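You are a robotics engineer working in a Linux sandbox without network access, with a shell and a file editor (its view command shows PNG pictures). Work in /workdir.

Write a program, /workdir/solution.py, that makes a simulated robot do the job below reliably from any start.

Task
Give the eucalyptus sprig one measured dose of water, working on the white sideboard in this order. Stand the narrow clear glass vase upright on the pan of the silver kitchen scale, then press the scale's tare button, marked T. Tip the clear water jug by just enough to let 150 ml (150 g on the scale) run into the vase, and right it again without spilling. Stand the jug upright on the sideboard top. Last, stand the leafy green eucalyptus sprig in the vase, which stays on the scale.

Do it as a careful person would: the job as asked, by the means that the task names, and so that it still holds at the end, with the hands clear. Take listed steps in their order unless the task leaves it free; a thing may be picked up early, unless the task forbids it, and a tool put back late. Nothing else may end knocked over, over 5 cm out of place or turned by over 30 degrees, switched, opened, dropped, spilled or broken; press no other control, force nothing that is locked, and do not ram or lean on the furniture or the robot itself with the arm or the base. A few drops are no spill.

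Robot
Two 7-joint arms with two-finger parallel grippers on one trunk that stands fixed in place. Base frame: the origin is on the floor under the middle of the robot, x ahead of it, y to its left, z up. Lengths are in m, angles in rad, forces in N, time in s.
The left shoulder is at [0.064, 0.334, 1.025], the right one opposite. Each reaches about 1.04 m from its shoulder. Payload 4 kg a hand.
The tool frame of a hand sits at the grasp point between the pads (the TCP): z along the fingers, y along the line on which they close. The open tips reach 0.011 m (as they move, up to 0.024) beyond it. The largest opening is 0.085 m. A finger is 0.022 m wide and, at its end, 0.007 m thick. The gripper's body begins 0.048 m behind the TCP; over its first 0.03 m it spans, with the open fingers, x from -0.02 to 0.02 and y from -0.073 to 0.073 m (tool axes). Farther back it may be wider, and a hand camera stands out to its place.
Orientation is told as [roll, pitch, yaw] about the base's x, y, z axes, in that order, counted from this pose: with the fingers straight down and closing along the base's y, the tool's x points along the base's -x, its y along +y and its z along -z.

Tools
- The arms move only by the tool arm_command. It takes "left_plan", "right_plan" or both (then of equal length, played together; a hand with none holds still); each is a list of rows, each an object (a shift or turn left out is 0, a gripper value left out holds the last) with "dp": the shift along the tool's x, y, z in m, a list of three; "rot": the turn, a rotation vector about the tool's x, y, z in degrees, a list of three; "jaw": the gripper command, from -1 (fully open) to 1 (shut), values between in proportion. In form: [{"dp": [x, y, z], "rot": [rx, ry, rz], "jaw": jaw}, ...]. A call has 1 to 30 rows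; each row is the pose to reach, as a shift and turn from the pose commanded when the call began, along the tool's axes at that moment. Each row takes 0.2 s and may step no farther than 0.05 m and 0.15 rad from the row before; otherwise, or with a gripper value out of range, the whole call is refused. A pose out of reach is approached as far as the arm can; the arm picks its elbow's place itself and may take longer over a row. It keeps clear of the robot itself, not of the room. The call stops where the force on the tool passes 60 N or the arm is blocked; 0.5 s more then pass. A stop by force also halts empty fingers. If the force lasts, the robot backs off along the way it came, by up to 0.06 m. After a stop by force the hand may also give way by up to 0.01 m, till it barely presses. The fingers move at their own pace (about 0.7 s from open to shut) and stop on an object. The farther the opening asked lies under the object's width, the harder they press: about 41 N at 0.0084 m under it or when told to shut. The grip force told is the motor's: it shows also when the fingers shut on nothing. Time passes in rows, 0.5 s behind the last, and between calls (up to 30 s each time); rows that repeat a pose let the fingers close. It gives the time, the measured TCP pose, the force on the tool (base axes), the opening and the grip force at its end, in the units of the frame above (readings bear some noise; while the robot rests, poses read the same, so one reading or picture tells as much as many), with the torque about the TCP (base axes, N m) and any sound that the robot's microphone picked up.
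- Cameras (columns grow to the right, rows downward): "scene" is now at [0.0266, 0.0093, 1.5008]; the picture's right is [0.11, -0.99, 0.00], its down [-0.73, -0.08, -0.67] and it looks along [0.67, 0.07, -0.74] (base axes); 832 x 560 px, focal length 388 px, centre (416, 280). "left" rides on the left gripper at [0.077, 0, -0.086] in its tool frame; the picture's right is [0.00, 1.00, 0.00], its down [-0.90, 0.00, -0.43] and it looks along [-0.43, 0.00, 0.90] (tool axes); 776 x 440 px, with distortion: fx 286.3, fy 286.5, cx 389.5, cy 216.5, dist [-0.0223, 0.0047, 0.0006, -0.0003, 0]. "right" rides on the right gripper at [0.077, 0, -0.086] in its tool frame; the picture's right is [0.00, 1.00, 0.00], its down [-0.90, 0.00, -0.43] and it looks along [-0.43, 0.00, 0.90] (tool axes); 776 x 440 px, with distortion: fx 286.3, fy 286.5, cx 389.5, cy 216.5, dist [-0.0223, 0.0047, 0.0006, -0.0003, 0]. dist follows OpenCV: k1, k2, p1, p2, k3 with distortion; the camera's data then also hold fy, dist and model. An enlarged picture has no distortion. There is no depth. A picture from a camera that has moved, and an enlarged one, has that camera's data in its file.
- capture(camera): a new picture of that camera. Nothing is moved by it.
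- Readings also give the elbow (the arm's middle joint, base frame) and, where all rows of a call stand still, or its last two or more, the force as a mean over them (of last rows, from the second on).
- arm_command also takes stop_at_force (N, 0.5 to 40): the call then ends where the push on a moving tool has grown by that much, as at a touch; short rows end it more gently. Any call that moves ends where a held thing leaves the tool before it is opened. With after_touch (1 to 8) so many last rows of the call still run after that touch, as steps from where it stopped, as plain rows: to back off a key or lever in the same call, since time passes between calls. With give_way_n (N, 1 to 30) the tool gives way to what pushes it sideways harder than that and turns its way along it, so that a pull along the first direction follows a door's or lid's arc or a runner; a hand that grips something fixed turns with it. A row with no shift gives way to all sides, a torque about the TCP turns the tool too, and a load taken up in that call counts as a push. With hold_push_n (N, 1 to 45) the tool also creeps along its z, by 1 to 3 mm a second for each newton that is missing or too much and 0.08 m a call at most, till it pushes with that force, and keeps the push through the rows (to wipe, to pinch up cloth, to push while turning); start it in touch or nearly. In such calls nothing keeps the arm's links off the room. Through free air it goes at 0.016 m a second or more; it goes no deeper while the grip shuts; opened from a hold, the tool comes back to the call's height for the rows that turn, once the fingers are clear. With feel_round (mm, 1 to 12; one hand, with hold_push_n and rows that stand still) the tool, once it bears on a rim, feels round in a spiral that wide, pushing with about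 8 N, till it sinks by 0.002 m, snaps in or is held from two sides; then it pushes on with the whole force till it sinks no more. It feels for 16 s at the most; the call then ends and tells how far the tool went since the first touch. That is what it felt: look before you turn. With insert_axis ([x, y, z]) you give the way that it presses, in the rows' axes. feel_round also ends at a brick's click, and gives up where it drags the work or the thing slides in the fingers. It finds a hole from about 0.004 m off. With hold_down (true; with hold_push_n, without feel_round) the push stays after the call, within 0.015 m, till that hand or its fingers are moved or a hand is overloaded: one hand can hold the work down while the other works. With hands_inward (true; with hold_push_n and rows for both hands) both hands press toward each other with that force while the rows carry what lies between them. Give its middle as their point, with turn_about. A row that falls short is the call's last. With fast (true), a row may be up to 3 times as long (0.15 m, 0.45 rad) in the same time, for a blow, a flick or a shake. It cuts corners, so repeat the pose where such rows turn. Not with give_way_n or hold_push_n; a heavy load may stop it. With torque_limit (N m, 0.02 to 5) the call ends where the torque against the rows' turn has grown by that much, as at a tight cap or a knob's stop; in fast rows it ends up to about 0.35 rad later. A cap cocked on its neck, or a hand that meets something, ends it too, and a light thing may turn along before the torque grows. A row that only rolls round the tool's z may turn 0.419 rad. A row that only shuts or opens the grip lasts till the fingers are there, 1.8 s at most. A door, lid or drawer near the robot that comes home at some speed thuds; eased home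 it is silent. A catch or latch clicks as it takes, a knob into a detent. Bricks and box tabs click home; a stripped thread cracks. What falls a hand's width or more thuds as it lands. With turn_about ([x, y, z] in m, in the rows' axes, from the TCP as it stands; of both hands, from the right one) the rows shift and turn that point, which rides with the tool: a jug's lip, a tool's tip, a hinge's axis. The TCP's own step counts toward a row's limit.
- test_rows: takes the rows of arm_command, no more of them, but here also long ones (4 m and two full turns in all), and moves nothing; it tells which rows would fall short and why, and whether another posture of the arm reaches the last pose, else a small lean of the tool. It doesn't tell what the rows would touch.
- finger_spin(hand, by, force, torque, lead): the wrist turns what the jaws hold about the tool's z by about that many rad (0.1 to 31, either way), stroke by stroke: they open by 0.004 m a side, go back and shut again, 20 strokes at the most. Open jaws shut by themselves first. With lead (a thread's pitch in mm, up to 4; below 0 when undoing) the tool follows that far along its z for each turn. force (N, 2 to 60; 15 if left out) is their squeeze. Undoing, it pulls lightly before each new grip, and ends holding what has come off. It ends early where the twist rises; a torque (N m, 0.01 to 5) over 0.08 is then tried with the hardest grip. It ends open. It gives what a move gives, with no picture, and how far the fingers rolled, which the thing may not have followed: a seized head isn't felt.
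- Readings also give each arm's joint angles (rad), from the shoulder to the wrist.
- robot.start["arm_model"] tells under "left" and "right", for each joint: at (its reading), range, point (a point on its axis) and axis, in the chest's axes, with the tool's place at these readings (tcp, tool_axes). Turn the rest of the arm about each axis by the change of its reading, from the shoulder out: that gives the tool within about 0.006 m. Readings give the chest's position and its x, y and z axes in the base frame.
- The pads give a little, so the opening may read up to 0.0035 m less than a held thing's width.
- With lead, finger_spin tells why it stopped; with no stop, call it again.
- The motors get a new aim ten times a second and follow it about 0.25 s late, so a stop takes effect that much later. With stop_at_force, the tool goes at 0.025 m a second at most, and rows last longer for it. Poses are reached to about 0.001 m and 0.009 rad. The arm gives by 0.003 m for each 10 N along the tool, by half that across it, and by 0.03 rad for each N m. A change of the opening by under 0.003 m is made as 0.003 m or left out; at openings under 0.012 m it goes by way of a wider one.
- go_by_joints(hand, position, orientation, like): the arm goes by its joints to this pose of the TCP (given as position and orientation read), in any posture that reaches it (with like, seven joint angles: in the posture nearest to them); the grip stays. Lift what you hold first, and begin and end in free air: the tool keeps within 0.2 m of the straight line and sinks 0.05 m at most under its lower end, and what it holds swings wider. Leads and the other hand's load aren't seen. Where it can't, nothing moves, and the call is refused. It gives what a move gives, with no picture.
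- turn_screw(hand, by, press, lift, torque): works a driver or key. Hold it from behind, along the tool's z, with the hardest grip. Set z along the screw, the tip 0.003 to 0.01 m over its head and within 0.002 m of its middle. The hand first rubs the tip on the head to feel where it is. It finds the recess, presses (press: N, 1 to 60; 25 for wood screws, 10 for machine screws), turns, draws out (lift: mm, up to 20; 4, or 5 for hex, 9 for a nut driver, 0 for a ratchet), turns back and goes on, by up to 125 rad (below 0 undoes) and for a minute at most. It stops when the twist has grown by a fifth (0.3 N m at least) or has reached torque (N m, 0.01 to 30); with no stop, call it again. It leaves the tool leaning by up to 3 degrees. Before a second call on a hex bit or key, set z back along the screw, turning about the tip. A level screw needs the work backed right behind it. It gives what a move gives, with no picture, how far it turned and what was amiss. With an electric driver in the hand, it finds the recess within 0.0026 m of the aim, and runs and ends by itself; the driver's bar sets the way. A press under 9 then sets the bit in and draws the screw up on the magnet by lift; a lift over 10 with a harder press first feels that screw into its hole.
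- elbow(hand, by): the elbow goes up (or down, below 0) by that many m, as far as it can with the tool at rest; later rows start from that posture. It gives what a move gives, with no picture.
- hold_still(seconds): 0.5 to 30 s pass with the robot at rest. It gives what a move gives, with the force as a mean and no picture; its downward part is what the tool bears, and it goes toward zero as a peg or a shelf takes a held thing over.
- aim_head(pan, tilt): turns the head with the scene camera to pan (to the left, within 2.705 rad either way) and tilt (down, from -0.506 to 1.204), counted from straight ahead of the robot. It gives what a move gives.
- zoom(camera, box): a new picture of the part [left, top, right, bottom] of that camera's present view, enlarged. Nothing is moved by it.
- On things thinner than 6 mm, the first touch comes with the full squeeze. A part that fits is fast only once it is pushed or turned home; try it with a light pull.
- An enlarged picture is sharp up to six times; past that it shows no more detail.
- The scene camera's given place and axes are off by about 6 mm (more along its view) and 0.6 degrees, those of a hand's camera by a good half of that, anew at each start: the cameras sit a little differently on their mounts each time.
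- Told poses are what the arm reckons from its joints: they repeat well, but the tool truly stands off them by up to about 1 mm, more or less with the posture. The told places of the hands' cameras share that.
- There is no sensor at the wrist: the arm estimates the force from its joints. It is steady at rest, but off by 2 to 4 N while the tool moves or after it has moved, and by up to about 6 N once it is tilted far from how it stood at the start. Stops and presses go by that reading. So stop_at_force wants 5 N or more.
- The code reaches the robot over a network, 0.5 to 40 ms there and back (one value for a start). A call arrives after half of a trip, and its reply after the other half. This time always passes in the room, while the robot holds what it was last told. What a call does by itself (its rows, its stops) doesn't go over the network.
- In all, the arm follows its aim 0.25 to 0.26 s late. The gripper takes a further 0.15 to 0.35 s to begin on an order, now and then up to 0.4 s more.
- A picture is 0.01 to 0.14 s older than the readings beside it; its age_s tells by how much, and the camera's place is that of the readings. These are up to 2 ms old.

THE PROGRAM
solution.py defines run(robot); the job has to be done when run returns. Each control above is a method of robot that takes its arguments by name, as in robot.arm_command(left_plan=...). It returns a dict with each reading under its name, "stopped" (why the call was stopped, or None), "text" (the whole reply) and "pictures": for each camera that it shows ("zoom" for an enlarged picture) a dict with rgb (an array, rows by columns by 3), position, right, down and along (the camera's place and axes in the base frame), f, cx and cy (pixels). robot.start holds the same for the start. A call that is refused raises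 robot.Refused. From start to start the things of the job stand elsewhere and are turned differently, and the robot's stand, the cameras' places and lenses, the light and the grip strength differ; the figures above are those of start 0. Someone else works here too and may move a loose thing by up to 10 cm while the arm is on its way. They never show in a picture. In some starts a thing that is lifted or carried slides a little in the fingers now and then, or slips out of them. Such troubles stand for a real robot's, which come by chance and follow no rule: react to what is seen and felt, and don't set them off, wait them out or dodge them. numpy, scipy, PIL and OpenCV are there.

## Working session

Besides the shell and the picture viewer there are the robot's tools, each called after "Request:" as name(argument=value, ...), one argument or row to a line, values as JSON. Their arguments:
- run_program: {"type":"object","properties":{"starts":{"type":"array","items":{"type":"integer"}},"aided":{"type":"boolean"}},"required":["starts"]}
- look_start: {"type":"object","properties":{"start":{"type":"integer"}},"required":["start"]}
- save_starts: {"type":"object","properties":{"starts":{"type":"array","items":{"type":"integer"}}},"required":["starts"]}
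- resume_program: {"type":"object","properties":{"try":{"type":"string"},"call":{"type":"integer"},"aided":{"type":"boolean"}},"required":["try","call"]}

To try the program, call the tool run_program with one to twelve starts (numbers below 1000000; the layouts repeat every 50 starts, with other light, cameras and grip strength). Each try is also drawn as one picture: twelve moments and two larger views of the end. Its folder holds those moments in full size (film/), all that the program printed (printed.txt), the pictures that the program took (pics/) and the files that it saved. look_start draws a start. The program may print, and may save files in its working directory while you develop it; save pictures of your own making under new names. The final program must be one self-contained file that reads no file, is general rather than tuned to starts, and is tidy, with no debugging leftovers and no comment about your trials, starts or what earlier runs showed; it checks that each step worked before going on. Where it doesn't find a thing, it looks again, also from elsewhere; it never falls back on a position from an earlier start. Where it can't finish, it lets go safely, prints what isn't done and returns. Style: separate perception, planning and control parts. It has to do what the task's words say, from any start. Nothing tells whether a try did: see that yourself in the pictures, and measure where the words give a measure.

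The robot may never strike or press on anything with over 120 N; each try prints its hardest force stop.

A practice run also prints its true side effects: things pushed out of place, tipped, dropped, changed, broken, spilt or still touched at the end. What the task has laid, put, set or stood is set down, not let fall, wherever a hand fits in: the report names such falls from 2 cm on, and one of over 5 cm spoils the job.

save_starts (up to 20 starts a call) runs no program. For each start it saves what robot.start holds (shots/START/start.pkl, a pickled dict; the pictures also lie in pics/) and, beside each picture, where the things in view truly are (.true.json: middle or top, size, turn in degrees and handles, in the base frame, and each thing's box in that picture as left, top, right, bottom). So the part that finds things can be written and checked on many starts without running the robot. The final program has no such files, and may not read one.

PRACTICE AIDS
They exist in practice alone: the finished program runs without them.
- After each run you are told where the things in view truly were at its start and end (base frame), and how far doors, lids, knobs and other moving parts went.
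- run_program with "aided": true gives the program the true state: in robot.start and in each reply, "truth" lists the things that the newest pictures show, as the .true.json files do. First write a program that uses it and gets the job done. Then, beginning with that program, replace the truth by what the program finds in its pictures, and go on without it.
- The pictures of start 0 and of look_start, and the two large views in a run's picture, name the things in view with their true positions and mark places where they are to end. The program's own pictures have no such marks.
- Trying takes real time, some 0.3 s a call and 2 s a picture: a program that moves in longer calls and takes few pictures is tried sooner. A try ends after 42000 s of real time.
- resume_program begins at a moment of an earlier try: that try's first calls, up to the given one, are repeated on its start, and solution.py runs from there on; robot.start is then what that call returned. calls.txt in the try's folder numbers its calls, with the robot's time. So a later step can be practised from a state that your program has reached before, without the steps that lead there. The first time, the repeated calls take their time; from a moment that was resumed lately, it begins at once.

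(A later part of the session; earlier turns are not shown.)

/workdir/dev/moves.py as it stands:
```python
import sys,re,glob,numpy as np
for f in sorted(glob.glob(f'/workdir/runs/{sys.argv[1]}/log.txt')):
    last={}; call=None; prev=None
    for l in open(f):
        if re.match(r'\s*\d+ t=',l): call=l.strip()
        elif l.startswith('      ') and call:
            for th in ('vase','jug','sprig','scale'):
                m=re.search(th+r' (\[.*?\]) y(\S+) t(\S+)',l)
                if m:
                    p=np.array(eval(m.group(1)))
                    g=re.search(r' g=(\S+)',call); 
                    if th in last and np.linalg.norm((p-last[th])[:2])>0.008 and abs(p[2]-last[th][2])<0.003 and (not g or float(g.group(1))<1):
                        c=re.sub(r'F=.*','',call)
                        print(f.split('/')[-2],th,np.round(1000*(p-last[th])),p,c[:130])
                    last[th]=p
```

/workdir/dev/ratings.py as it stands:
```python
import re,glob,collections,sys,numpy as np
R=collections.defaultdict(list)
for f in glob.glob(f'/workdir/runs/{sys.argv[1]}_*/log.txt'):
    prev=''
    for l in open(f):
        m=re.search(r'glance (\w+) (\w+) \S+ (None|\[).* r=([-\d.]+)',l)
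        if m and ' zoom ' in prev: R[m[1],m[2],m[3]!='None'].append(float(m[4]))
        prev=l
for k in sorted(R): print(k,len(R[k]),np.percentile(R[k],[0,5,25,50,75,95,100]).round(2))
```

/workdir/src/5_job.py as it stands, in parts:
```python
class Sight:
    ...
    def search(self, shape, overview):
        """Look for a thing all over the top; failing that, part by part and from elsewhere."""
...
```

Request:
run_program(
  starts=[100,102,104,105,107,108,109,110,111,112,113,116],
  aided=true,
)

```text
start 100: the program ran to its end; ended at 298 s after 322 calls; force stops 0; side effects: none; picture: runs/033_start100/film.png
truly, at the start (base frame, m): glass vase middle [0.734, -0.349, 0.9], turned 129.0 degrees; kitchen scale pan top [0.828, -0.082, 0.838], turned -90.0 degrees; kitchen scale tare button middle [0.724, -0.137, 0.839], slid to -0.0 (shut 0.0, open 0.002); water jug middle [0.758, 0.082, 0.925], turned -175.0 degrees; sideboard top top [0.862, -0.25, 0.82], turned -90.0 degrees; eucalyptus sprig middle [0.796, 0.273, 0.828], turned -179.0 degrees
truly, at the end (base frame, m): glass vase middle [0.813, -0.071, 0.918], turned 139.0 degrees; kitchen scale pan top [0.828, -0.082, 0.838], turned -90.0 degrees; kitchen scale tare button middle [0.724, -0.137, 0.839], slid to -0.0 (shut 0.0, open 0.002); water jug middle [0.79, 0.106, 0.925], turned 59.0 degrees; sideboard top top [0.862, -0.25, 0.82], turned -90.0 degrees; eucalyptus sprig middle [0.795, -0.06, 0.985], turned -158.0 degrees; press wheel middle [0.85, -0.605, 1.114], turned to 0.0 degrees (shut 0.0, open 2400.0)
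truly, parts that move: kitchen scale tare button slides from 0 (shut) to 2 (open) mm: -0 at the start, -0 to 0.9 on the way, -0 at the end; press wheel turns from 0 (shut) to 2400 (open) degrees: 0 at the start, 0 to 0 on the way, 0 at the end; press platen slides from 0 (shut) to 60 (open) mm: 0 at the start, 0 to 0 on the way, 0 at the end; top sideboard drawer slides from 0 (shut) to 328 (open) mm: 0 at the start, 0 to 0 on the way, 0 at the end; dial turns from 0 (shut) to 355 (open) degrees: 0 at the start, 0 to 0 on the way, 0 at the end; left sideboard door turns from 0 (shut) to 108 (open) degrees: 0 at the start, 0 to 0 on the way, 0 at the end
The vase holds 148 g of water.
The job is done.

start 102: the program ran to its end; ended at 313 s after 356 calls; force stops 0; side effects: none; picture: runs/033_start102/film.png
truly, at the start (base frame, m): glass vase middle [0.655, -0.258, 0.9], turned -59.0 degrees; kitchen scale pan top [0.688, -0.08, 0.838], turned -90.0 degrees; kitchen scale tare button middle [0.584, -0.135, 0.839], slid to -0.0 (shut 0.0, open 0.002); water jug middle [0.687, 0.193, 0.925], turned 177.0 degrees; sideboard top top [0.762, -0.2, 0.82], turned -90.0 degrees; eucalyptus sprig middle [0.657, 0.346, 0.828], turned -172.0 degrees
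truly, at the end (base frame, m): glass vase middle [0.675, -0.071, 0.918], turned -59.0 degrees; kitchen scale pan top [0.688, -0.08, 0.838], turned -90.0 degrees; kitchen scale tare button middle [0.584, -0.135, 0.839], slid to -0.0 (shut 0.0, open 0.002); water jug middle [0.745, 0.221, 0.925], turned 79.0 degrees; sideboard top top [0.762, -0.2, 0.82], turned -90.0 degrees; eucalyptus sprig middle [0.666, -0.067, 0.985], turned -129.0 degrees; press wheel middle [0.75, -0.555, 1.114], turned to 0.0 degrees (shut 0.0, open 2400.0); press platen middle [0.75, -0.55, 0.925], slid to 0.0 (shut 0.0, open 0.06)
truly, parts that move: kitchen scale tare button slides from 0 (shut) to 2 (open) mm: -0 at the start, -0 to 1.6 on the way, -0 at the end; press wheel turns from 0 (shut) to 2400 (open) degrees: 0 at the start, 0 to 0 on the way, 0 at the end; press platen slides from 0 (shut) to 60 (open) mm: 0 at the start, 0 to 0 on the way, 0 at the end; top sideboard drawer slides from 0 (shut) to 328 (open) mm: 0 at the start, 0 to 0 on the way, 0 at the end; dial turns from 0 (shut) to 355 (open) degrees: 0 at the start, 0 to 0 on the way, 0 at the end; left sideboard door turns from 0 (shut) to 108 (open) degrees: 0 at the start, 0 to 0 on the way, 0 at the end
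The vase holds 151 g of water.
The job is done.

start 104: the program ran to its end; ended at 320 s after 353 calls; force stops 0; side effects: none; picture: runs/033_start104/film.png
truly, at the start (base frame, m): glass vase middle [0.682, -0.24, 0.9], turned 168.0 degrees; kitchen scale pan top [0.778, 0.031, 0.838], turned -90.0 degrees; kitchen scale tare button middle [0.674, -0.024, 0.839], slid to -0.0 (shut 0.0, open 0.002); water jug middle [0.805, 0.259, 0.925], turned -142.0 degrees; sideboard top top [0.812, -0.15, 0.82], turned -90.0 degrees; eucalyptus sprig middle [0.727, 0.453, 0.828], turned -178.0 degrees
truly, at the end (base frame, m): glass vase middle [0.768, 0.038, 0.918], turned 166.0 degrees; kitchen scale pan top [0.778, 0.031, 0.838], turned -90.0 degrees; kitchen scale tare button middle [0.674, -0.024, 0.839], slid to -0.0 (shut 0.0, open 0.002); water jug middle [0.788, 0.296, 0.925], turned 94.0 degrees; sideboard top top [0.812, -0.15, 0.82], turned -90.0 degrees; eucalyptus sprig middle [0.754, 0.049, 0.98], turned -170.0 degrees; press wheel middle [0.8, -0.505, 1.114], turned to 0.0 degrees (shut 0.0, open 2400.0); press platen middle [0.8, -0.5, 0.925], slid to 0.0 (shut 0.0, open 0.06)
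truly, parts that move: kitchen scale tare button slides from 0 (shut) to 2 (open) mm: -0 at the start, -0 to 1.5 on the way, -0 at the end; press wheel turns from 0 (shut) to 2400 (open) degrees: 0 at the start, 0 to 0 on the way, 0 at the end; press platen slides from 0 (shut) to 60 (open) mm: 0 at the start, 0 to 0 on the way, 0 at the end; top sideboard drawer slides from 0 (shut) to 328 (open) mm: 0 at the start, 0 to 0 on the way, 0 at the end; dial turns from 0 (shut) to 355 (open) degrees: 0 at the start, 0 to 0 on the way, 0 at the end; left sideboard door turns from 0 (shut) to 108 (open) degrees: 0 at the start, 0 to 0 on the way, 0 at the end
The vase holds 153 g of water.
The job is done.

start 105: the program ran to its end; ended at 325 s after 385 calls; force stops 0; side effects: none; picture: runs/033_start105/film.png
truly, at the start (base frame, m): glass vase middle [0.678, -0.189, 0.9], turned -27.0 degrees; kitchen scale pan top [0.728, -0.02, 0.838], turned -90.0 degrees; kitchen scale tare button middle [0.624, -0.075, 0.839], slid to -0.0 (shut 0.0, open 0.002); water jug middle [0.714, 0.209, 0.925], turned -9.0 degrees; eucalyptus sprig middle [0.673, 0.396, 0.828], turned 167.0 degrees
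truly, at the end (base frame, m): glass vase middle [0.713, -0.015, 0.918], turned -27.0 degrees; kitchen scale pan top [0.728, -0.02, 0.838], turned -90.0 degrees; kitchen scale tare button middle [0.624, -0.075, 0.839], slid to -0.0 (shut 0.0, open 0.002); water jug middle [0.731, 0.24, 0.925], turned 78.0 degrees; sideboard top top [0.762, -0.2, 0.82], turned -90.0 degrees; eucalyptus sprig middle [0.709, -0.01, 0.987], turned -92.0 degrees; press wheel middle [0.75, -0.555, 1.114], turned to 0.0 degrees (shut 0.0, open 2400.0); press platen middle [0.75, -0.55, 0.925], slid to 0.0 (shut 0.0, open 0.06)
truly, parts that move: kitchen scale tare button slides from 0 (shut) to 2 (open) mm: -0 at the start, -0 to 1 on the way, -0 at the end; press wheel turns from 0 (shut) to 2400 (open) degrees: 0 at the start, 0 to 0 on the way, 0 at the end; press platen slides from 0 (shut) to 60 (open) mm: 0 at the start, 0 to 0 on the way, 0 at the end; top sideboard drawer slides from 0 (shut) to 328 (open) mm: 0 at the start, 0 to 0 on the way, 0 at the end; dial turns from 0 (shut) to 355 (open) degrees: 0 at the start, 0 to 0 on the way, 0 at the end; left sideboard door turns from 0 (shut) to 108 (open) degrees: 0 at the start, 0 to 0 on the way, 0 at the end
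The vase holds 154 g of water.
The job is done.

start 107: the program ran to its end; ended at 340 s after 389 calls; force stops 0; side effects: none; picture: runs/033_start107/film.png
truly, at the start (base frame, m): glass vase middle [0.685, -0.309, 0.9], turned 125.0 degrees; kitchen scale pan top [0.772, -0.08, 0.838], turned -90.0 degrees; kitchen scale tare button middle [0.668, -0.135, 0.839], slid to -0.0 (shut 0.0, open 0.002); water jug middle [0.83, 0.156, 0.925], turned -123.0 degrees; sideboard top top [0.862, -0.2, 0.82], turned -90.0 degrees; eucalyptus sprig middle [0.739, 0.356, 0.828], turned 176.0 degrees
truly, at the end (base frame, m): glass vase middle [0.759, -0.074, 0.918], turned 125.0 degrees; kitchen scale pan top [0.772, -0.08, 0.838], turned -90.0 degrees; kitchen scale tare button middle [0.668, -0.135, 0.839], slid to -0.0 (shut 0.0, open 0.002); water jug middle [0.776, 0.182, 0.925], turned 80.0 degrees; sideboard top top [0.862, -0.2, 0.82], turned -90.0 degrees; eucalyptus sprig middle [0.782, -0.077, 0.977], turned -37.0 degrees; press wheel middle [0.85, -0.555, 1.114], turned to 0.0 degrees (shut 0.0, open 2400.0)
truly, parts that move: kitchen scale tare button slides from 0 (shut) to 2 (open) mm: -0 at the start, -0 to 1.2 on the way, -0 at the end; press wheel turns from 0 (shut) to 2400 (open) degrees: 0 at the start, 0 to 0 on the way, 0 at the end; press platen slides from 0 (shut) to 60 (open) mm: 0 at the start, 0 to 0 on the way, 0 at the end; top sideboard drawer slides from 0 (shut) to 328 (open) mm: 0 at the start, 0 to 0 on the way, 0 at the end; dial turns from 0 (shut) to 355 (open) degrees: 0 at the start, 0 to 0 on the way, 0 at the end; left sideboard door turns from 0 (shut) to 108 (open) degrees: 0 at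 the start, 0 to 0 on the way, 0 at the end
The vase holds 150 g of water.
The job is done.

start 108: the program ran to its end; ended at 302 s after 340 calls; force stops 0; side effects: none; picture: runs/033_start108/film.png
truly, at the start (base frame, m): glass vase middle [0.629, -0.24, 0.9], turned 84.0 degrees; kitchen scale pan top [0.73, -0.03, 0.838], turned -90.0 degrees; kitchen scale tare button middle [0.626, -0.085, 0.839], slid to -0.0 (shut 0.0, open 0.002); water jug middle [0.798, 0.16, 0.925], turned -158.0 degrees; sideboard top top [0.812, -0.15, 0.82], turned -90.0 degrees; eucalyptus sprig middle [0.731, 0.405, 0.828], turned 135.0 degrees
truly, at the end (base frame, m): glass vase middle [0.706, -0.029, 0.918], turned 84.0 degrees; kitchen scale pan top [0.73, -0.03, 0.838], turned -90.0 degrees; kitchen scale tare button middle [0.626, -0.085, 0.839], slid to -0.0 (shut 0.0, open 0.002); water jug middle [0.789, 0.254, 0.925], turned 96.0 degrees; sideboard top top [0.812, -0.15, 0.82], turned -90.0 degrees; eucalyptus sprig middle [0.687, -0.018, 0.985], turned -148.0 degrees; press wheel middle [0.8, -0.505, 1.114], turned to 0.0 degrees (shut 0.0, open 2400.0); press platen middle [0.8, -0.5, 0.925], slid to 0.0 (shut 0.0, open 0.06)
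truly, parts that move: kitchen scale tare button slides from 0 (shut) to 2 (open) mm: -0 at the start, -0 to 1.3 on the way, -0 at the end; press wheel turns from 0 (shut) to 2400 (open) degrees: 0 at the start, 0 to 0 on the way, 0 at the end; press platen slides from 0 (shut) to 60 (open) mm: 0 at the start, 0 to 0 on the way, 0 at the end; top sideboard drawer slides from 0 (shut) to 328 (open) mm: 0 at the start, 0 to 0 on the way, 0 at the end; dial turns from 0 (shut) to 355 (open) degrees: 0 at the start, 0 to 0 on the way, 0 at the end; left sideboard door turns from 0 (shut) to 108 (open) degrees: 0 at the start, 0 to 0 on the way, 0 at the end
The vase holds 149 g of water.
The job is done.

start 109: the program ran to its end; ended at 314 s after 358 calls; force stops 0; side effects: none; picture: runs/033_start109/film.png
truly, at the start (base frame, m): glass vase middle [0.579, -0.213, 0.9], turned 93.0 degrees; kitchen scale pan top [0.728, -0.048, 0.838], turned -90.0 degrees; kitchen scale tare button middle [0.624, -0.103, 0.839], slid to -0.0 (shut 0.0, open 0.002); water jug middle [0.798, 0.146, 0.925], turned 13.0 degrees; sideboard top top [0.762, -0.2, 0.82], turned -90.0 degrees; eucalyptus sprig middle [0.602, 0.347, 0.828], turned -99.0 degrees
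truly, at the end (base frame, m): glass vase middle [0.711, -0.043, 0.918], turned 101.0 degrees; kitchen scale pan top [0.728, -0.048, 0.838], turned -90.0 degrees; kitchen scale tare button middle [0.624, -0.103, 0.839], slid to -0.0 (shut 0.0, open 0.002); water jug middle [0.777, 0.168, 0.925], turned 79.0 degrees; sideboard top top [0.762, -0.2, 0.82], turned -90.0 degrees; eucalyptus sprig middle [0.692, -0.033, 0.984], turned -160.0 degrees; press wheel middle [0.75, -0.555, 1.114], turned to 0.0 degrees (shut 0.0, open 2400.0); press platen middle [0.75, -0.55, 0.925], slid to 0.0 (shut 0.0, open 0.06)
truly, parts that move: kitchen scale tare button slides from 0 (shut) to 2 (open) mm: -0 at the start, -0 to 0.9 on the way, -0 at the end; press wheel turns from 0 (shut) to 2400 (open) degrees: 0 at the start, 0 to 0 on the way, 0 at the end; press platen slides from 0 (shut) to 60 (open) mm: 0 at the start, 0 to 0 on the way, 0 at the end; top sideboard drawer slides from 0 (shut) to 328 (open) mm: 0 at the start, 0 to 0 on the way, 0 at the end; dial turns from 0 (shut) to 355 (open) degrees: 0 at the start, 0 to 0 on the way, 0 at the end; left sideboard door turns from 0 (shut) to 108 (open) degrees: 0 at the start, 0 to 0 on the way, 0 at the end
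The vase holds 152 g of water.
The job is done.

start 110: the program ran to its end; ended at 375 s after 399 calls; force stops 0; side effects: none; picture: runs/033_start110/film.png
truly, at the start (base frame, m): glass vase middle [0.661, -0.336, 0.9], turned 144.0 degrees; kitchen scale pan top [0.778, -0.17, 0.838], turned -90.0 degrees; kitchen scale tare button middle [0.674, -0.225, 0.839], slid to -0.0 (shut 0.0, open 0.002); water jug middle [0.773, 0.037, 0.925], turned -55.0 degrees; sideboard top top [0.812, -0.25, 0.82], turned -90.0 degrees; eucalyptus sprig middle [0.696, 0.303, 0.828], turned 135.0 degrees
truly, at the end (base frame, m): glass vase middle [0.766, -0.165, 0.918], turned 154.0 degrees; kitchen scale pan top [0.778, -0.17, 0.838], turned -90.0 degrees; kitchen scale tare button middle [0.674, -0.225, 0.839], slid to -0.0 (shut 0.0, open 0.002); water jug middle [0.747, 0.09, 0.925], turned 79.0 degrees; sideboard top top [0.812, -0.25, 0.82], turned -90.0 degrees; eucalyptus sprig middle [0.747, -0.155, 0.984], turned -145.0 degrees; press wheel middle [0.8, -0.605, 1.114], turned to 0.0 degrees (shut 0.0, open 2400.0)
truly, parts that move: kitchen scale tare button slides from 0 (shut) to 2 (open) mm: -0 at the start, -0 to 1.3 on the way, -0 at the end; press wheel turns from 0 (shut) to 2400 (open) degrees: 0 at the start, 0 to 0 on the way, 0 at the end; press platen slides from 0 (shut) to 60 (open) mm: 0 at the start, 0 to 0 on the way, 0 at the end; top sideboard drawer slides from 0 (shut) to 328 (open) mm: 0 at the start, 0 to 0 on the way, 0 at the end; dial turns from 0 (shut) to 355 (open) degrees: 0 at the start, 0 to 0 on the way, 0 at the end; left sideboard door turns from 0 (shut) to 108 (open) degrees: 0 at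 the start, 0 to 0 on the way, 0 at the end
The vase holds 152 g of water.
The job is done.

start 111: the program ran to its end; ended at 319 s after 366 calls; force stops 0; side effects: none; picture: runs/033_start111/film.png
truly, at the start (base frame, m): glass vase middle [0.75, -0.335, 0.9], turned 173.0 degrees; kitchen scale pan top [0.792, -0.13, 0.838], turned -90.0 degrees; kitchen scale tare button middle [0.688, -0.185, 0.839], slid to -0.0 (shut 0.0, open 0.002); water jug middle [0.884, 0.113, 0.925], turned 126.0 degrees; sideboard top top [0.862, -0.25, 0.82], turned -90.0 degrees; eucalyptus sprig middle [0.757, 0.324, 0.828], turned 171.0 degrees
truly, at the end (base frame, m): glass vase middle [0.775, -0.12, 0.918], turned 173.0 degrees; kitchen scale pan top [0.792, -0.13, 0.838], turned -90.0 degrees; kitchen scale tare button middle [0.688, -0.185, 0.839], slid to -0.0 (shut 0.0, open 0.002); water jug middle [0.765, 0.151, 0.925], turned 92.0 degrees; sideboard top top [0.862, -0.25, 0.82], turned -90.0 degrees; eucalyptus sprig middle [0.757, -0.109, 0.985], turned -152.0 degrees; press wheel middle [0.85, -0.605, 1.114], turned to 0.0 degrees (shut 0.0, open 2400.0)
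truly, parts that move: kitchen scale tare button slides from 0 (shut) to 2 (open) mm: -0 at the start, -0 to 0.9 on the way, -0 at the end; press wheel turns from 0 (shut) to 2400 (open) degrees: 0 at the start, 0 to 0 on the way, 0 at the end; press platen slides from 0 (shut) to 60 (open) mm: 0 at the start, 0 to 0 on the way, 0 at the end; top sideboard drawer slides from 0 (shut) to 328 (open) mm: 0 at the start, 0 to 0 on the way, 0 at the end; dial turns from 0 (shut) to 355 (open) degrees: 0 at the start, 0 to 0 on the way, 0 at the end; left sideboard door turns from 0 (shut) to 108 (open) degrees: 0 at the start, 0 to 0 on the way, 0 at the end
The vase holds 154 g of water.
The job is done.

start 112: the program ran to its end; ended at 312 s after 368 calls; force stops 0; side effects: none; picture: runs/033_start112/film.png
truly, at the start (base frame, m): glass vase middle [0.745, -0.277, 0.9], turned -174.0 degrees; kitchen scale pan top [0.778, -0.005, 0.838], turned -90.0 degrees; kitchen scale tare button middle [0.674, -0.06, 0.839], slid to -0.0 (shut 0.0, open 0.002); water jug middle [0.811, 0.198, 0.925], turned 53.0 degrees; sideboard top top [0.812, -0.2, 0.82], turned -90.0 degrees; eucalyptus sprig middle [0.764, 0.392, 0.828], turned 180.0 degrees
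truly, at the end (base frame, m): glass vase middle [0.769, 0.0, 0.918], turned -174.0 degrees; kitchen scale pan top [0.778, -0.005, 0.838], turned -90.0 degrees; kitchen scale tare button middle [0.674, -0.06, 0.839], slid to -0.0 (shut 0.0, open 0.002); water jug middle [0.801, 0.203, 0.925], turned 78.0 degrees; sideboard top top [0.812, -0.2, 0.82], turned -90.0 degrees; eucalyptus sprig middle [0.765, 0.004, 0.987], turned -108.0 degrees; press wheel middle [0.8, -0.555, 1.114], turned to 0.0 degrees (shut 0.0, open 2400.0)
truly, parts that move: kitchen scale tare button slides from 0 (shut) to 2 (open) mm: -0 at the start, -0 to 0.9 on the way, -0 at the end; press wheel turns from 0 (shut) to 2400 (open) degrees: 0 at the start, 0 to 0 on the way, 0 at the end; press platen slides from 0 (shut) to 60 (open) mm: 0 at the start, 0 to 0 on the way, 0 at the end; top sideboard drawer slides from 0 (shut) to 328 (open) mm: 0 at the start, 0 to 0 on the way, 0 at the end; dial turns from 0 (shut) to 355 (open) degrees: 0 at the start, 0 to 0 on the way, 0 at the end; left sideboard door turns from 0 (shut) to 108 (open) degrees: 0 at the start, 0 to 0 on the way, 0 at the end
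The vase holds 151 g of water.
The job is done.

start 113: the program ran to its end; ended at 330 s after 336 calls; force stops 0; side effects: none; picture: runs/033_start113/film.png
truly, at the start (base frame, m): glass vase middle [0.59, -0.18, 0.9], turned -89.0 degrees; kitchen scale pan top [0.728, 0.003, 0.838], turned -90.0 degrees; kitchen scale tare button middle [0.624, -0.052, 0.839], slid to -0.0 (shut 0.0, open 0.002); water jug middle [0.811, 0.222, 0.925], turned -71.0 degrees; sideboard top top [0.762, -0.15, 0.82], turned -90.0 degrees; eucalyptus sprig middle [0.719, 0.407, 0.828], turned -169.0 degrees
truly, at the end (base frame, m): glass vase middle [0.712, 0.016, 0.918], turned -92.0 degrees; kitchen scale pan top [0.728, 0.003, 0.838], turned -90.0 degrees; kitchen scale tare button middle [0.624, -0.052, 0.839], slid to -0.0 (shut 0.0, open 0.002); water jug middle [0.77, 0.267, 0.925], turned 94.0 degrees; sideboard top top [0.762, -0.15, 0.82], turned -90.0 degrees; eucalyptus sprig middle [0.702, 0.018, 0.984], turned -129.0 degrees; press wheel middle [0.75, -0.505, 1.114], turned to 0.0 degrees (shut 0.0, open 2400.0); press platen middle [0.75, -0.5, 0.925], slid to 0.0 (shut 0.0, open 0.06)
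truly, parts that move: kitchen scale tare button slides from 0 (shut) to 2 (open) mm: -0 at the start, -0 to 1.2 on the way, -0 at the end; press wheel turns from 0 (shut) to 2400 (open) degrees: 0 at the start, 0 to 0 on the way, 0 at the end; press platen slides from 0 (shut) to 60 (open) mm: 0 at the start, 0 to 0 on the way, 0 at the end; top sideboard drawer slides from 0 (shut) to 328 (open) mm: 0 at the start, 0 to 0 on the way, 0 at the end; dial turns from 0 (shut) to 355 (open) degrees: 0 at the start, 0 to 0 on the way, 0 at the end; left sideboard door turns from 0 (shut) to 108 (open) degrees: 0 at the start, 0 to 0 on the way, 0 at the end
The vase holds 150 g of water.
The job is done.

start 116: the program ran to its end; ended at 321 s after 341 calls; force stops 0; side effects: none; picture: runs/033_start116/film.png
truly, at the start (base frame, m): glass vase middle [0.678, -0.29, 0.9], turned 146.0 degrees; kitchen scale pan top [0.823, -0.08, 0.838], turned -90.0 degrees; kitchen scale tare button middle [0.719, -0.135, 0.839], slid to -0.0 (shut 0.0, open 0.002); water jug middle [0.73, 0.127, 0.925], turned -101.0 degrees; sideboard top top [0.812, -0.2, 0.82], turned -90.0 degrees; eucalyptus sprig middle [0.802, 0.371, 0.828], turned 149.0 degrees
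truly, at the end (base frame, m): glass vase middle [0.808, -0.068, 0.918], turned 167.0 degrees; kitchen scale pan top [0.823, -0.08, 0.838], turned -90.0 degrees; kitchen scale tare button middle [0.719, -0.135, 0.839], slid to -0.0 (shut 0.0, open 0.002); water jug middle [0.759, 0.142, 0.925], turned 97.0 degrees; sideboard top top [0.812, -0.2, 0.82], turned -90.0 degrees; eucalyptus sprig middle [0.802, -0.064, 0.985], turned -133.0 degrees; press wheel middle [0.8, -0.555, 1.114], turned to 0.0 degrees (shut 0.0, open 2400.0)
truly, parts that move: kitchen scale tare button slides from 0 (shut) to 2 (open) mm: -0 at the start, -0 to 1.4 on the way, -0 at the end; press wheel turns from 0 (shut) to 2400 (open) degrees: 0 at the start, 0 to 0 on the way, 0 at the end; press platen slides from 0 (shut) to 60 (open) mm: 0 at the start, 0 to 0 on the way, 0 at the end; top sideboard drawer slides from 0 (shut) to 328 (open) mm: 0 at the start, 0 to 0 on the way, 0 at the end; dial turns from 0 (shut) to 355 (open) degrees: 0 at the start, 0 to 0 on the way, 0 at the end
The vase holds 151 g of water.
The job is done.
```

```bash
cd /workdir && python3 dev/sum.py 033 | grep -v '^ w ' | cut -c1-260; python3 dev/moves.py '033*' | cut -c1-130 | grep -v "'left_plan': 1}"; python3 dev/ratings.py '033*'; grep -h 'held vase' runs/033*/log.txt | awk '{print $8,$9}' | sort | uniq -c | sort -k2 | tail -12
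```

```text
===== 033_start100
look_round:2 stand_vase:27 tare:48 pour:61 ready_jug:65 turn_jug:66 lift_jug:91 let_water_run:116 stand_jug:251 stand_sprig:277 | refused 1
 jug n=54 none=0 rmin=0.56 inhand [  0 -13  -4  -5 -16 -10] [ 7 -2 -1  0 -2 -5] lip [-6  9 20 62] [-2 14 24 78]
 sprig 0.73 end-mouth [-0. -0. 28.] inhand [-7. 0. 17.] [-230. -19. 20.]; sprig 0.73 end-mouth [ 0. -0. 35.] inhand [-6. 0. 17.] [-229. -19. 19.]; sprig 0.70 end-mouth [ -1. 1. -10.] inhand [-7. 0. 17.] [-230. -19. 19.]; z ['0.997', '0.985', '0.985', '0.985', 
===== 033_start102
look_round:2 stand_vase:27 tare:50 pour:63 ready_jug:67 turn_jug:68 lift_jug:92 let_water_run:117 stand_jug:291 stand_sprig:312 | refused 1
 jug n=67 none=0 rmin=0.58 inhand [ -2 -10  -7  -4 -42  -5] [4 0 4 0 0 0] lip [-4  9 20 60] [ 2 15 27 78]
 sprig 0.72 end-mouth [ 35. -12. 37.] inhand [ 0. 0. 16.] [-219. -20. 57.]; sprig 0.71 end-mouth [-1. -1. 34.] inhand [-1. 0. 17.] [-220. -20. 57.]; sprig 0.66 end-mouth [ -1. 1. -10.] inhand [-1. 0. 17.] [-221. -20. 56.]; z ['0.993', '0.985', '0.985', '0.985'
===== 033_start104
look_round:2 stand_vase:26 tare:55 pour:68 ready_jug:72 turn_jug:73 turn_jug:86 lift_jug:109 let_water_run:132 stand_jug:285 stand_sprig:313 | refused 0
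 jug n=60 none=0 rmin=0.51 inhand [  2 -11  -9  -4 -15  -5] [ 8  2  2 -1  0 -2] lip [-3 11 18 60] [ 0 14 26 80]
 sprig 0.76 end-mouth [ 78. -27. 56.] inhand [ 4. -0. 16.] [-202. -20. 103.]; sprig 0.70 end-mouth [ 0. 2. 36.] inhand [ 4. -0. 16.] [-201. -20. 103.]; sprig 0.65 end-mouth [ 0. -0. -12.] inhand [ 3. -0. 16.] [-202. -20. 103.]; z ['0.994', '0.98', '0.98', '0.9
===== 033_start105
look_round:2 stand_vase:27 tare:52 pour:65 ready_jug:69 turn_jug:70 lift_jug:93 let_water_run:120 let_water_run:264 stand_jug:324 stand_sprig:345 | refused 0
 jug n=75 none=0 rmin=0.48 inhand [ -1 -13  -6  -8 -24  -8] [ 4 -2  0  0  0 -2] lip [-4  9 19 61] [ 3 14 27 78]
 sprig 0.71 end-mouth [ 5. -3. 28.] inhand [-6. 0. 17.] [-229. -19. 25.]; sprig 0.72 end-mouth [-1. 1. 35.] inhand [-6. 0. 17.] [-229. -19. 24.]; sprig 0.68 end-mouth [ -1. -1. -11.] inhand [-7. 0. 17.] [-230. -19. 25.]; z ['1.001', '0.987', '0.987', '0.987', 
===== 033_start107
look_round:2 stand_vase:27 tare:51 pour:64 ready_jug:68 slide_jug:69 turn_jug:82 lift_jug:104 let_water_run:127 stand_jug:322 stand_sprig:344 | refused 1
 jug n=74 none=0 rmin=0.61 inhand [ -1 -18  -5  -9 -32  -5] [ 3 -1  2 -1  3  0] lip [-6  7 19 62] [-3 13 27 80]
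 sprig 0.72 end-mouth [ 4. -1. 30.] inhand [-6. -0. 18.] [-229. -21. 25.]; sprig 0.72 end-mouth [-1. -1. 35.] inhand [-6. -0. 18.] [-228. -21. 25.]; sprig 0.70 end-mouth [ -0. 1. -13.] inhand [-8. -0. 18.] [-231. -21. 25.]; z ['1.001', '0.977', '0.977', '0.977
===== 033_start108
look_round:2 stand_vase:27 tare:52 pour:65 ready_jug:69 turn_jug:70 lift_jug:94 let_water_run:118 stand_jug:271 stand_sprig:299 | refused 0
 jug n=60 none=0 rmin=0.57 inhand [ -3  -9  -9  -5 -18  -5] [ 3  1 -1  0  0 -1] lip [-1 10 20 60] [ 2 14 28 81]
 sprig 0.72 end-mouth [ 2. -1. 26.] inhand [-8. 1. 17.] [-231. -18. 23.]; sprig 0.73 end-mouth [-0. -1. 35.] inhand [-9. 1. 17.] [-232. -18. 23.]; sprig 0.70 end-mouth [ 0. 1. -12.] inhand [-10. 1. 17.] [-233. -18. 23.]; z ['1.002', '0.985', '0.985', '0.985', 
===== 033_start109
look_round:2 stand_vase:33 tare:70 pour:83 ready_jug:87 turn_jug:90 lift_jug:114 let_water_run:142 stand_jug:295 stand_sprig:316 | refused 0
 jug n=60 none=0 rmin=0.52 inhand [ -1 -15  -3  -6 -13  -8] [ 3 -5  1 -1 -3 -4] lip [-4 10 19 61] [ 2 14 25 81]
 sprig 0.71 end-mouth [ 2. -2. 28.] inhand [-8. 0. 18.] [-231. -17. 23.]; sprig 0.71 end-mouth [-0. 1. 36.] inhand [-7. 0. 18.] [-230. -17. 23.]; sprig 0.68 end-mouth [ 2. 1. -11.] inhand [-8. 0. 18.] [-231. -17. 23.]; z ['0.998', '0.984', '0.984', '0.984', '0
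===== 033_start110
look_round:2 stand_vase:27 tare:52 pour:65 ready_jug:69 turn_jug:70 turn_jug:87 turn_jug:102 turn_jug:116 lift_jug:137 let_water_run:162 stand_jug:330 stand_sprig:358 | refused 0
 jug n=65 none=0 rmin=0.66 inhand [  0 -15  -6 -13 -24 -10] [ 4  1  3 -3  2 -1] lip [-5  9 20 61] [ 7 14 27 82]
 sprig 0.72 end-mouth [ 0. 0. 36.] inhand [ 1. -0. 17.] [-222. -19. 20.]; sprig 0.72 end-mouth [ 0. 0. 35.] inhand [ 1. -0. 17.] [-222. -19. 20.]; sprig 0.66 end-mouth [ 0. 0. -10.] inhand [ 1. -0. 17.] [-222. -19. 20.]; z ['0.987', '0.984', '0.984', '0.984', 
===== 033_start111
look_round:2 stand_vase:31 tare:53 pour:66 ready_jug:70 slide_jug:73 lift_jug:97 let_water_run:125 stand_jug:302 stand_sprig:324 | refused 0
 jug n=68 none=0 rmin=0.65 inhand [ -1 -11  -8  -6 -23  -9] [ 6  1 -2  0  1 -4] lip [-5 10 19 61] [ 1 14 27 83]
 sprig 0.73 end-mouth [-0. 1. 28.] inhand [-7. -0. 18.] [-230. -19. 20.]; sprig 0.73 end-mouth [ 0. -1. 35.] inhand [-7. -0. 18.] [-230. -19. 19.]; sprig 0.70 end-mouth [ -1. -1. -11.] inhand [-8. -0. 18.] [-231. -19. 19.]; z ['0.998', '0.985', '0.985', '0.985
===== 033_start112
look_round:2 stand_vase:27 tare:52 pour:65 ready_jug:69 turn_jug:70 lift_jug:92 let_water_run:120 stand_jug:306 stand_sprig:327 | refused 0
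 jug n=71 none=0 rmin=0.59 inhand [  0 -17  -5  -9 -26 -10] [ 5 -5  2 -2  1 -3] lip [-2  9 20 61] [ 4 14 28 82]
 sprig 0.72 end-mouth [ 2. -2. 29.] inhand [-6. 0. 17.] [-229. -17. 24.]; sprig 0.72 end-mouth [ 0. -1. 34.] inhand [-7. 0. 17.] [-230. -17. 24.]; sprig 0.69 end-mouth [ -0. 1. -10.] inhand [-7. 0. 17.] [-230. -17. 23.]; z ['0.997', '0.987', '0.987', '0.987', 
===== 033_start113
look_round:2 stand_vase:30 tare:55 pour:68 ready_jug:72 turn_jug:73 turn_jug:86 lift_jug:110 let_water_run:135 stand_jug:276 stand_sprig:296 | refused 0
 jug n=56 none=0 rmin=0.53 inhand [  2 -10  -5  -5 -12  -8] [ 5  0  0  0 -2 -4] lip [-4  9 19 61] [ 0 14 26 80]
 sprig 0.72 end-mouth [-2. 0. 36.] inhand [ 2. -0. 18.] [-221. -20. 19.]; sprig 0.72 end-mouth [-0. -1. 35.] inhand [ 2. -0. 18.] [-221. -20. 19.]; sprig 0.65 end-mouth [-3. 3. -3.] inhand [10. -0. 18.] [-213. -20. 17.]; z ['0.986', '0.984', '0.984', '0.984', 
===== 033_start116
look_round:2 stand_vase:27 tare:50 pour:63 ready_jug:67 turn_jug:68 turn_jug:81 lift_jug:106 let_water_run:132 stand_jug:276 stand_sprig:297 | refused 0
 jug n=57 none=0 rmin=0.58 inhand [  2  -7  -8  -2 -13  -2] [ 6 13  4  1  0  8] lip [-5 11 20 60] [-1 15 25 81]
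 sprig 0.73 end-mouth [-3. 0. 37.] inhand [ 3. 0. 17.] [-220. -20. 17.]; sprig 0.73 end-mouth [-0. 0. 35.] inhand [ 4. 0. 17.] [-219. -20. 17.]; sprig 0.69 end-mouth [-1. 2. -2.] inhand [12. 0. 17.] [-211. -20. 16.]; z ['1.047', '0.986', '0.985', '0.985', '0.9
033_start104 vase [32. 78.  0.] [ 0.714 -0.162  0.9  ] 29 t=32.3 go_by_joints {'hand': 'right'} p=[0.5916, -0.2038, 1.0117] q=[0.6
033_start109 vase [ 27. -80.   0.] [ 0.606 -0.293  0.9  ] 36 t=34.2 go_by_joints {'hand': 'right'} p=[0.4934, -0.1609, 1.0113] q=[
('jug', 'left', False) 10 [0.5  0.5  0.54 0.61 0.7  0.71 0.71]
('jug', 'left', True) 151 [0.58 0.62 0.68 0.71 0.72 0.76 0.79]
('jug', 'right', True) 6 [0.62 0.62 0.64 0.68 0.7  0.71 0.71]
('jug', 'scene', False) 2 [0.31 0.31 0.32 0.34 0.35 0.36 0.36]
('jug', 'scene', True) 36 [0.66 0.67 0.71 0.73 0.75 0.77 0.77]
('scale', 'left', True) 1 [0.52 0.52 0.52 0.52 0.52 0.52 0.52]
('scale', 'right', False) 6 [0.43 0.43 0.43 0.44 0.46 0.47 0.47]
('scale', 'right', True) 98 [0.52 0.53 0.54 0.55 0.57 0.58 0.59]
('scale', 'scene', False) 1 [0.37 0.37 0.37 0.37 0.37 0.37 0.37]
('scale', 'scene', True) 27 [0.5  0.52 0.54 0.54 0.54 0.56 0.57]
('sprig', 'left', False) 7 [0.14 0.15 0.19 0.23 0.35 0.35 0.35]
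('sprig', 'left', True) 56 [0.43 0.45 0.54 0.57 0.57 0.58 0.58]
('sprig', 'right', False) 9 [0.33 0.33 0.33 0.34 0.37 0.38 0.38]
('sprig', 'right', True) 11 [0.38 0.38 0.38 0.39 0.4  0.42 0.42]
('sprig', 'scene', False) 21 [0.03 0.08 0.17 0.22 0.32 0.33 0.35]
('sprig', 'scene', True) 13 [0.38 0.49 0.56 0.56 0.57 0.57 0.57]
('vase', 'right', False) 2 [0.05 0.05 0.07 0.08 0.1  0.12 0.12]
('vase', 'right', True) 121 [0.36 0.42 0.58 0.67 0.72 0.79 0.82]
('vase', 'scene', True) 12 [0.52 0.53 0.56 0.58 0.61 0.77 0.78]
      1 t1.2 r=0.37
      1 t1.2 r=0.49
      1 t1.5 r=0.39
      1 t1.5 r=0.42
      1 t1.9 r=0.42
      1 t11.9 r=0.41
      1 t2.1 r=0.35
      1 t24.9 r=0.25
      1 t5.4 r=0.37
      1 t6.2 r=0.33
      1 t6.5 r=0.31
      1 t6.5 r=0.35
```

View /workdir/runs/033_start107/film.png

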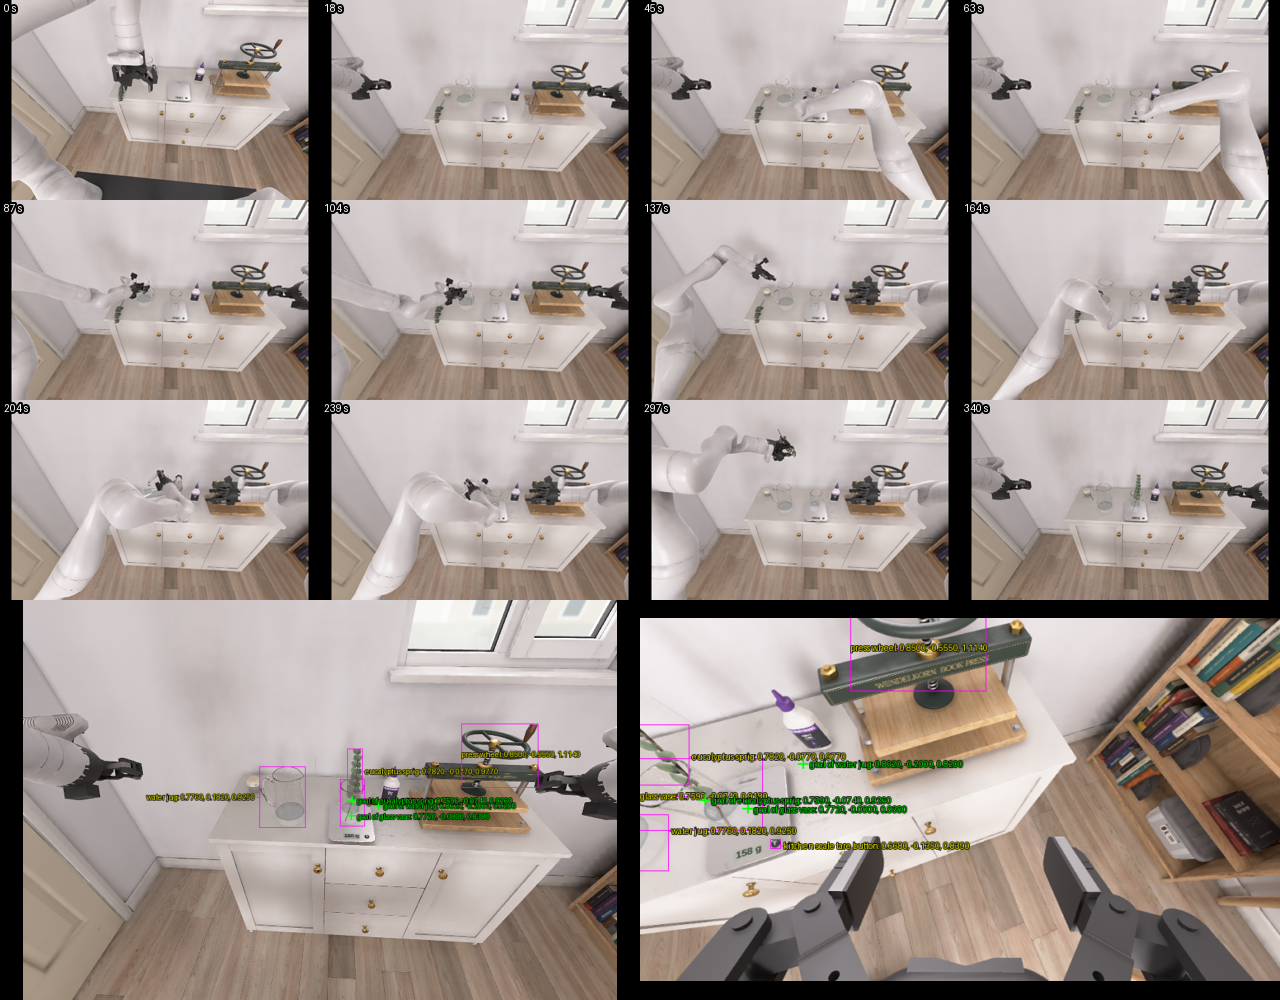

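```bash
cd /workdir && python3 - <<'E'
import re,glob
for f in sorted(glob.glob('runs/03[23]*/log.txt')):
    t=None; out=[]
    for l in open(f):
        if l.startswith('      '):
            m=re.search(r'vase (\[.*?\]) y(\S+) t(\S+)',l)
            if m: t=m.group(3)
        if ' zoom ' in l: cam=re.search(r"'camera': '(\w+)'",l).group(1)
        if 'held vase' in l:
            m=re.search(r't(\d+\.\d) r=(\S+)',l)
            out.append(f"{cam[0]} {m.group(1)}/{t} r{m.group(2)}" if m else f'None/{t}')
    print(f.split('/')[1],' | '.join(out))
E
```

```text
032_start1 r 1.2/0 r0.41 | r 0.9/1 r0.48 | r 0.3/0 r0.47
032_start15 r 19.7/0 r0.26 | r 18.5/18 r0.42 | r 0.5/0 r0.51
032_start22 r 2.5/0 r0.40 | r 1.8/3 r0.47 | r 0.4/0 r0.44
032_start26 r 23.1/0 r0.26 | r 20.4/23 r0.45 | r 2.5/1 r0.45
032_start27 r 4.5/4 r0.37 | r 7.5/9 r0.47 | r 1.1/1 r0.49
032_start28 r 0.6/0 r0.49 | r 0.2/0 r0.54 | r 0.3/0 r0.52
032_start29 r 3.7/0 r0.36 | r 3.7/3 r0.36 | r 0.3/0 r0.38
032_start3 r 2.3/0 r0.40 | r 2.1/2 r0.47 | r 0.3/0 r0.49
033_start100 r 0.4/0 r0.44 | r 0.5/1 r0.58 | r 0.6/0 r0.55
033_start102 r 0.7/0 r0.42 | r 0.7/1 r0.52 | r 0.7/1 r0.46
033_start104 r 1.9/0 r0.42 | r 0.8/2 r0.53 | r 0.4/1 r0.53
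033_start105 r 0.8/0 r0.31 | r 1.2/1 r0.37 | r 0.2/0 r0.42
033_start107 None/0 | r 0.2/0 r0.42 | r 0.1/0 r0.43
033_start108 r 6.2/0 r0.33 | r 5.4/6 r0.37 | r 1.1/0 r0.39
033_start109 r 24.9/0 r0.25 | r 6.5/25 r0.31 | r 11.9/18 r0.41 | r 6.5/6 r0.35 | r 1.5/0 r0.39
033_start110 r 1.5/0 r0.42 | r 0.9/2 r0.49 | r 0.5/0 r0.48
033_start111 r 0.6/0 r0.40 | r 0.2/1 r0.43 | r 0.2/0 r0.43
033_start112 r 2.1/0 r0.35 | r 1.2/2 r0.49 | r 0.3/0 r0.47
033_start113 r 0.7/0 r0.42 | r 1.1/1 r0.56 | r 0.3/0 r0.56
033_start116 r 0.8/0 r0.41 | r 1.1/1 r0.52 | r 0.1/0 r0.50
```

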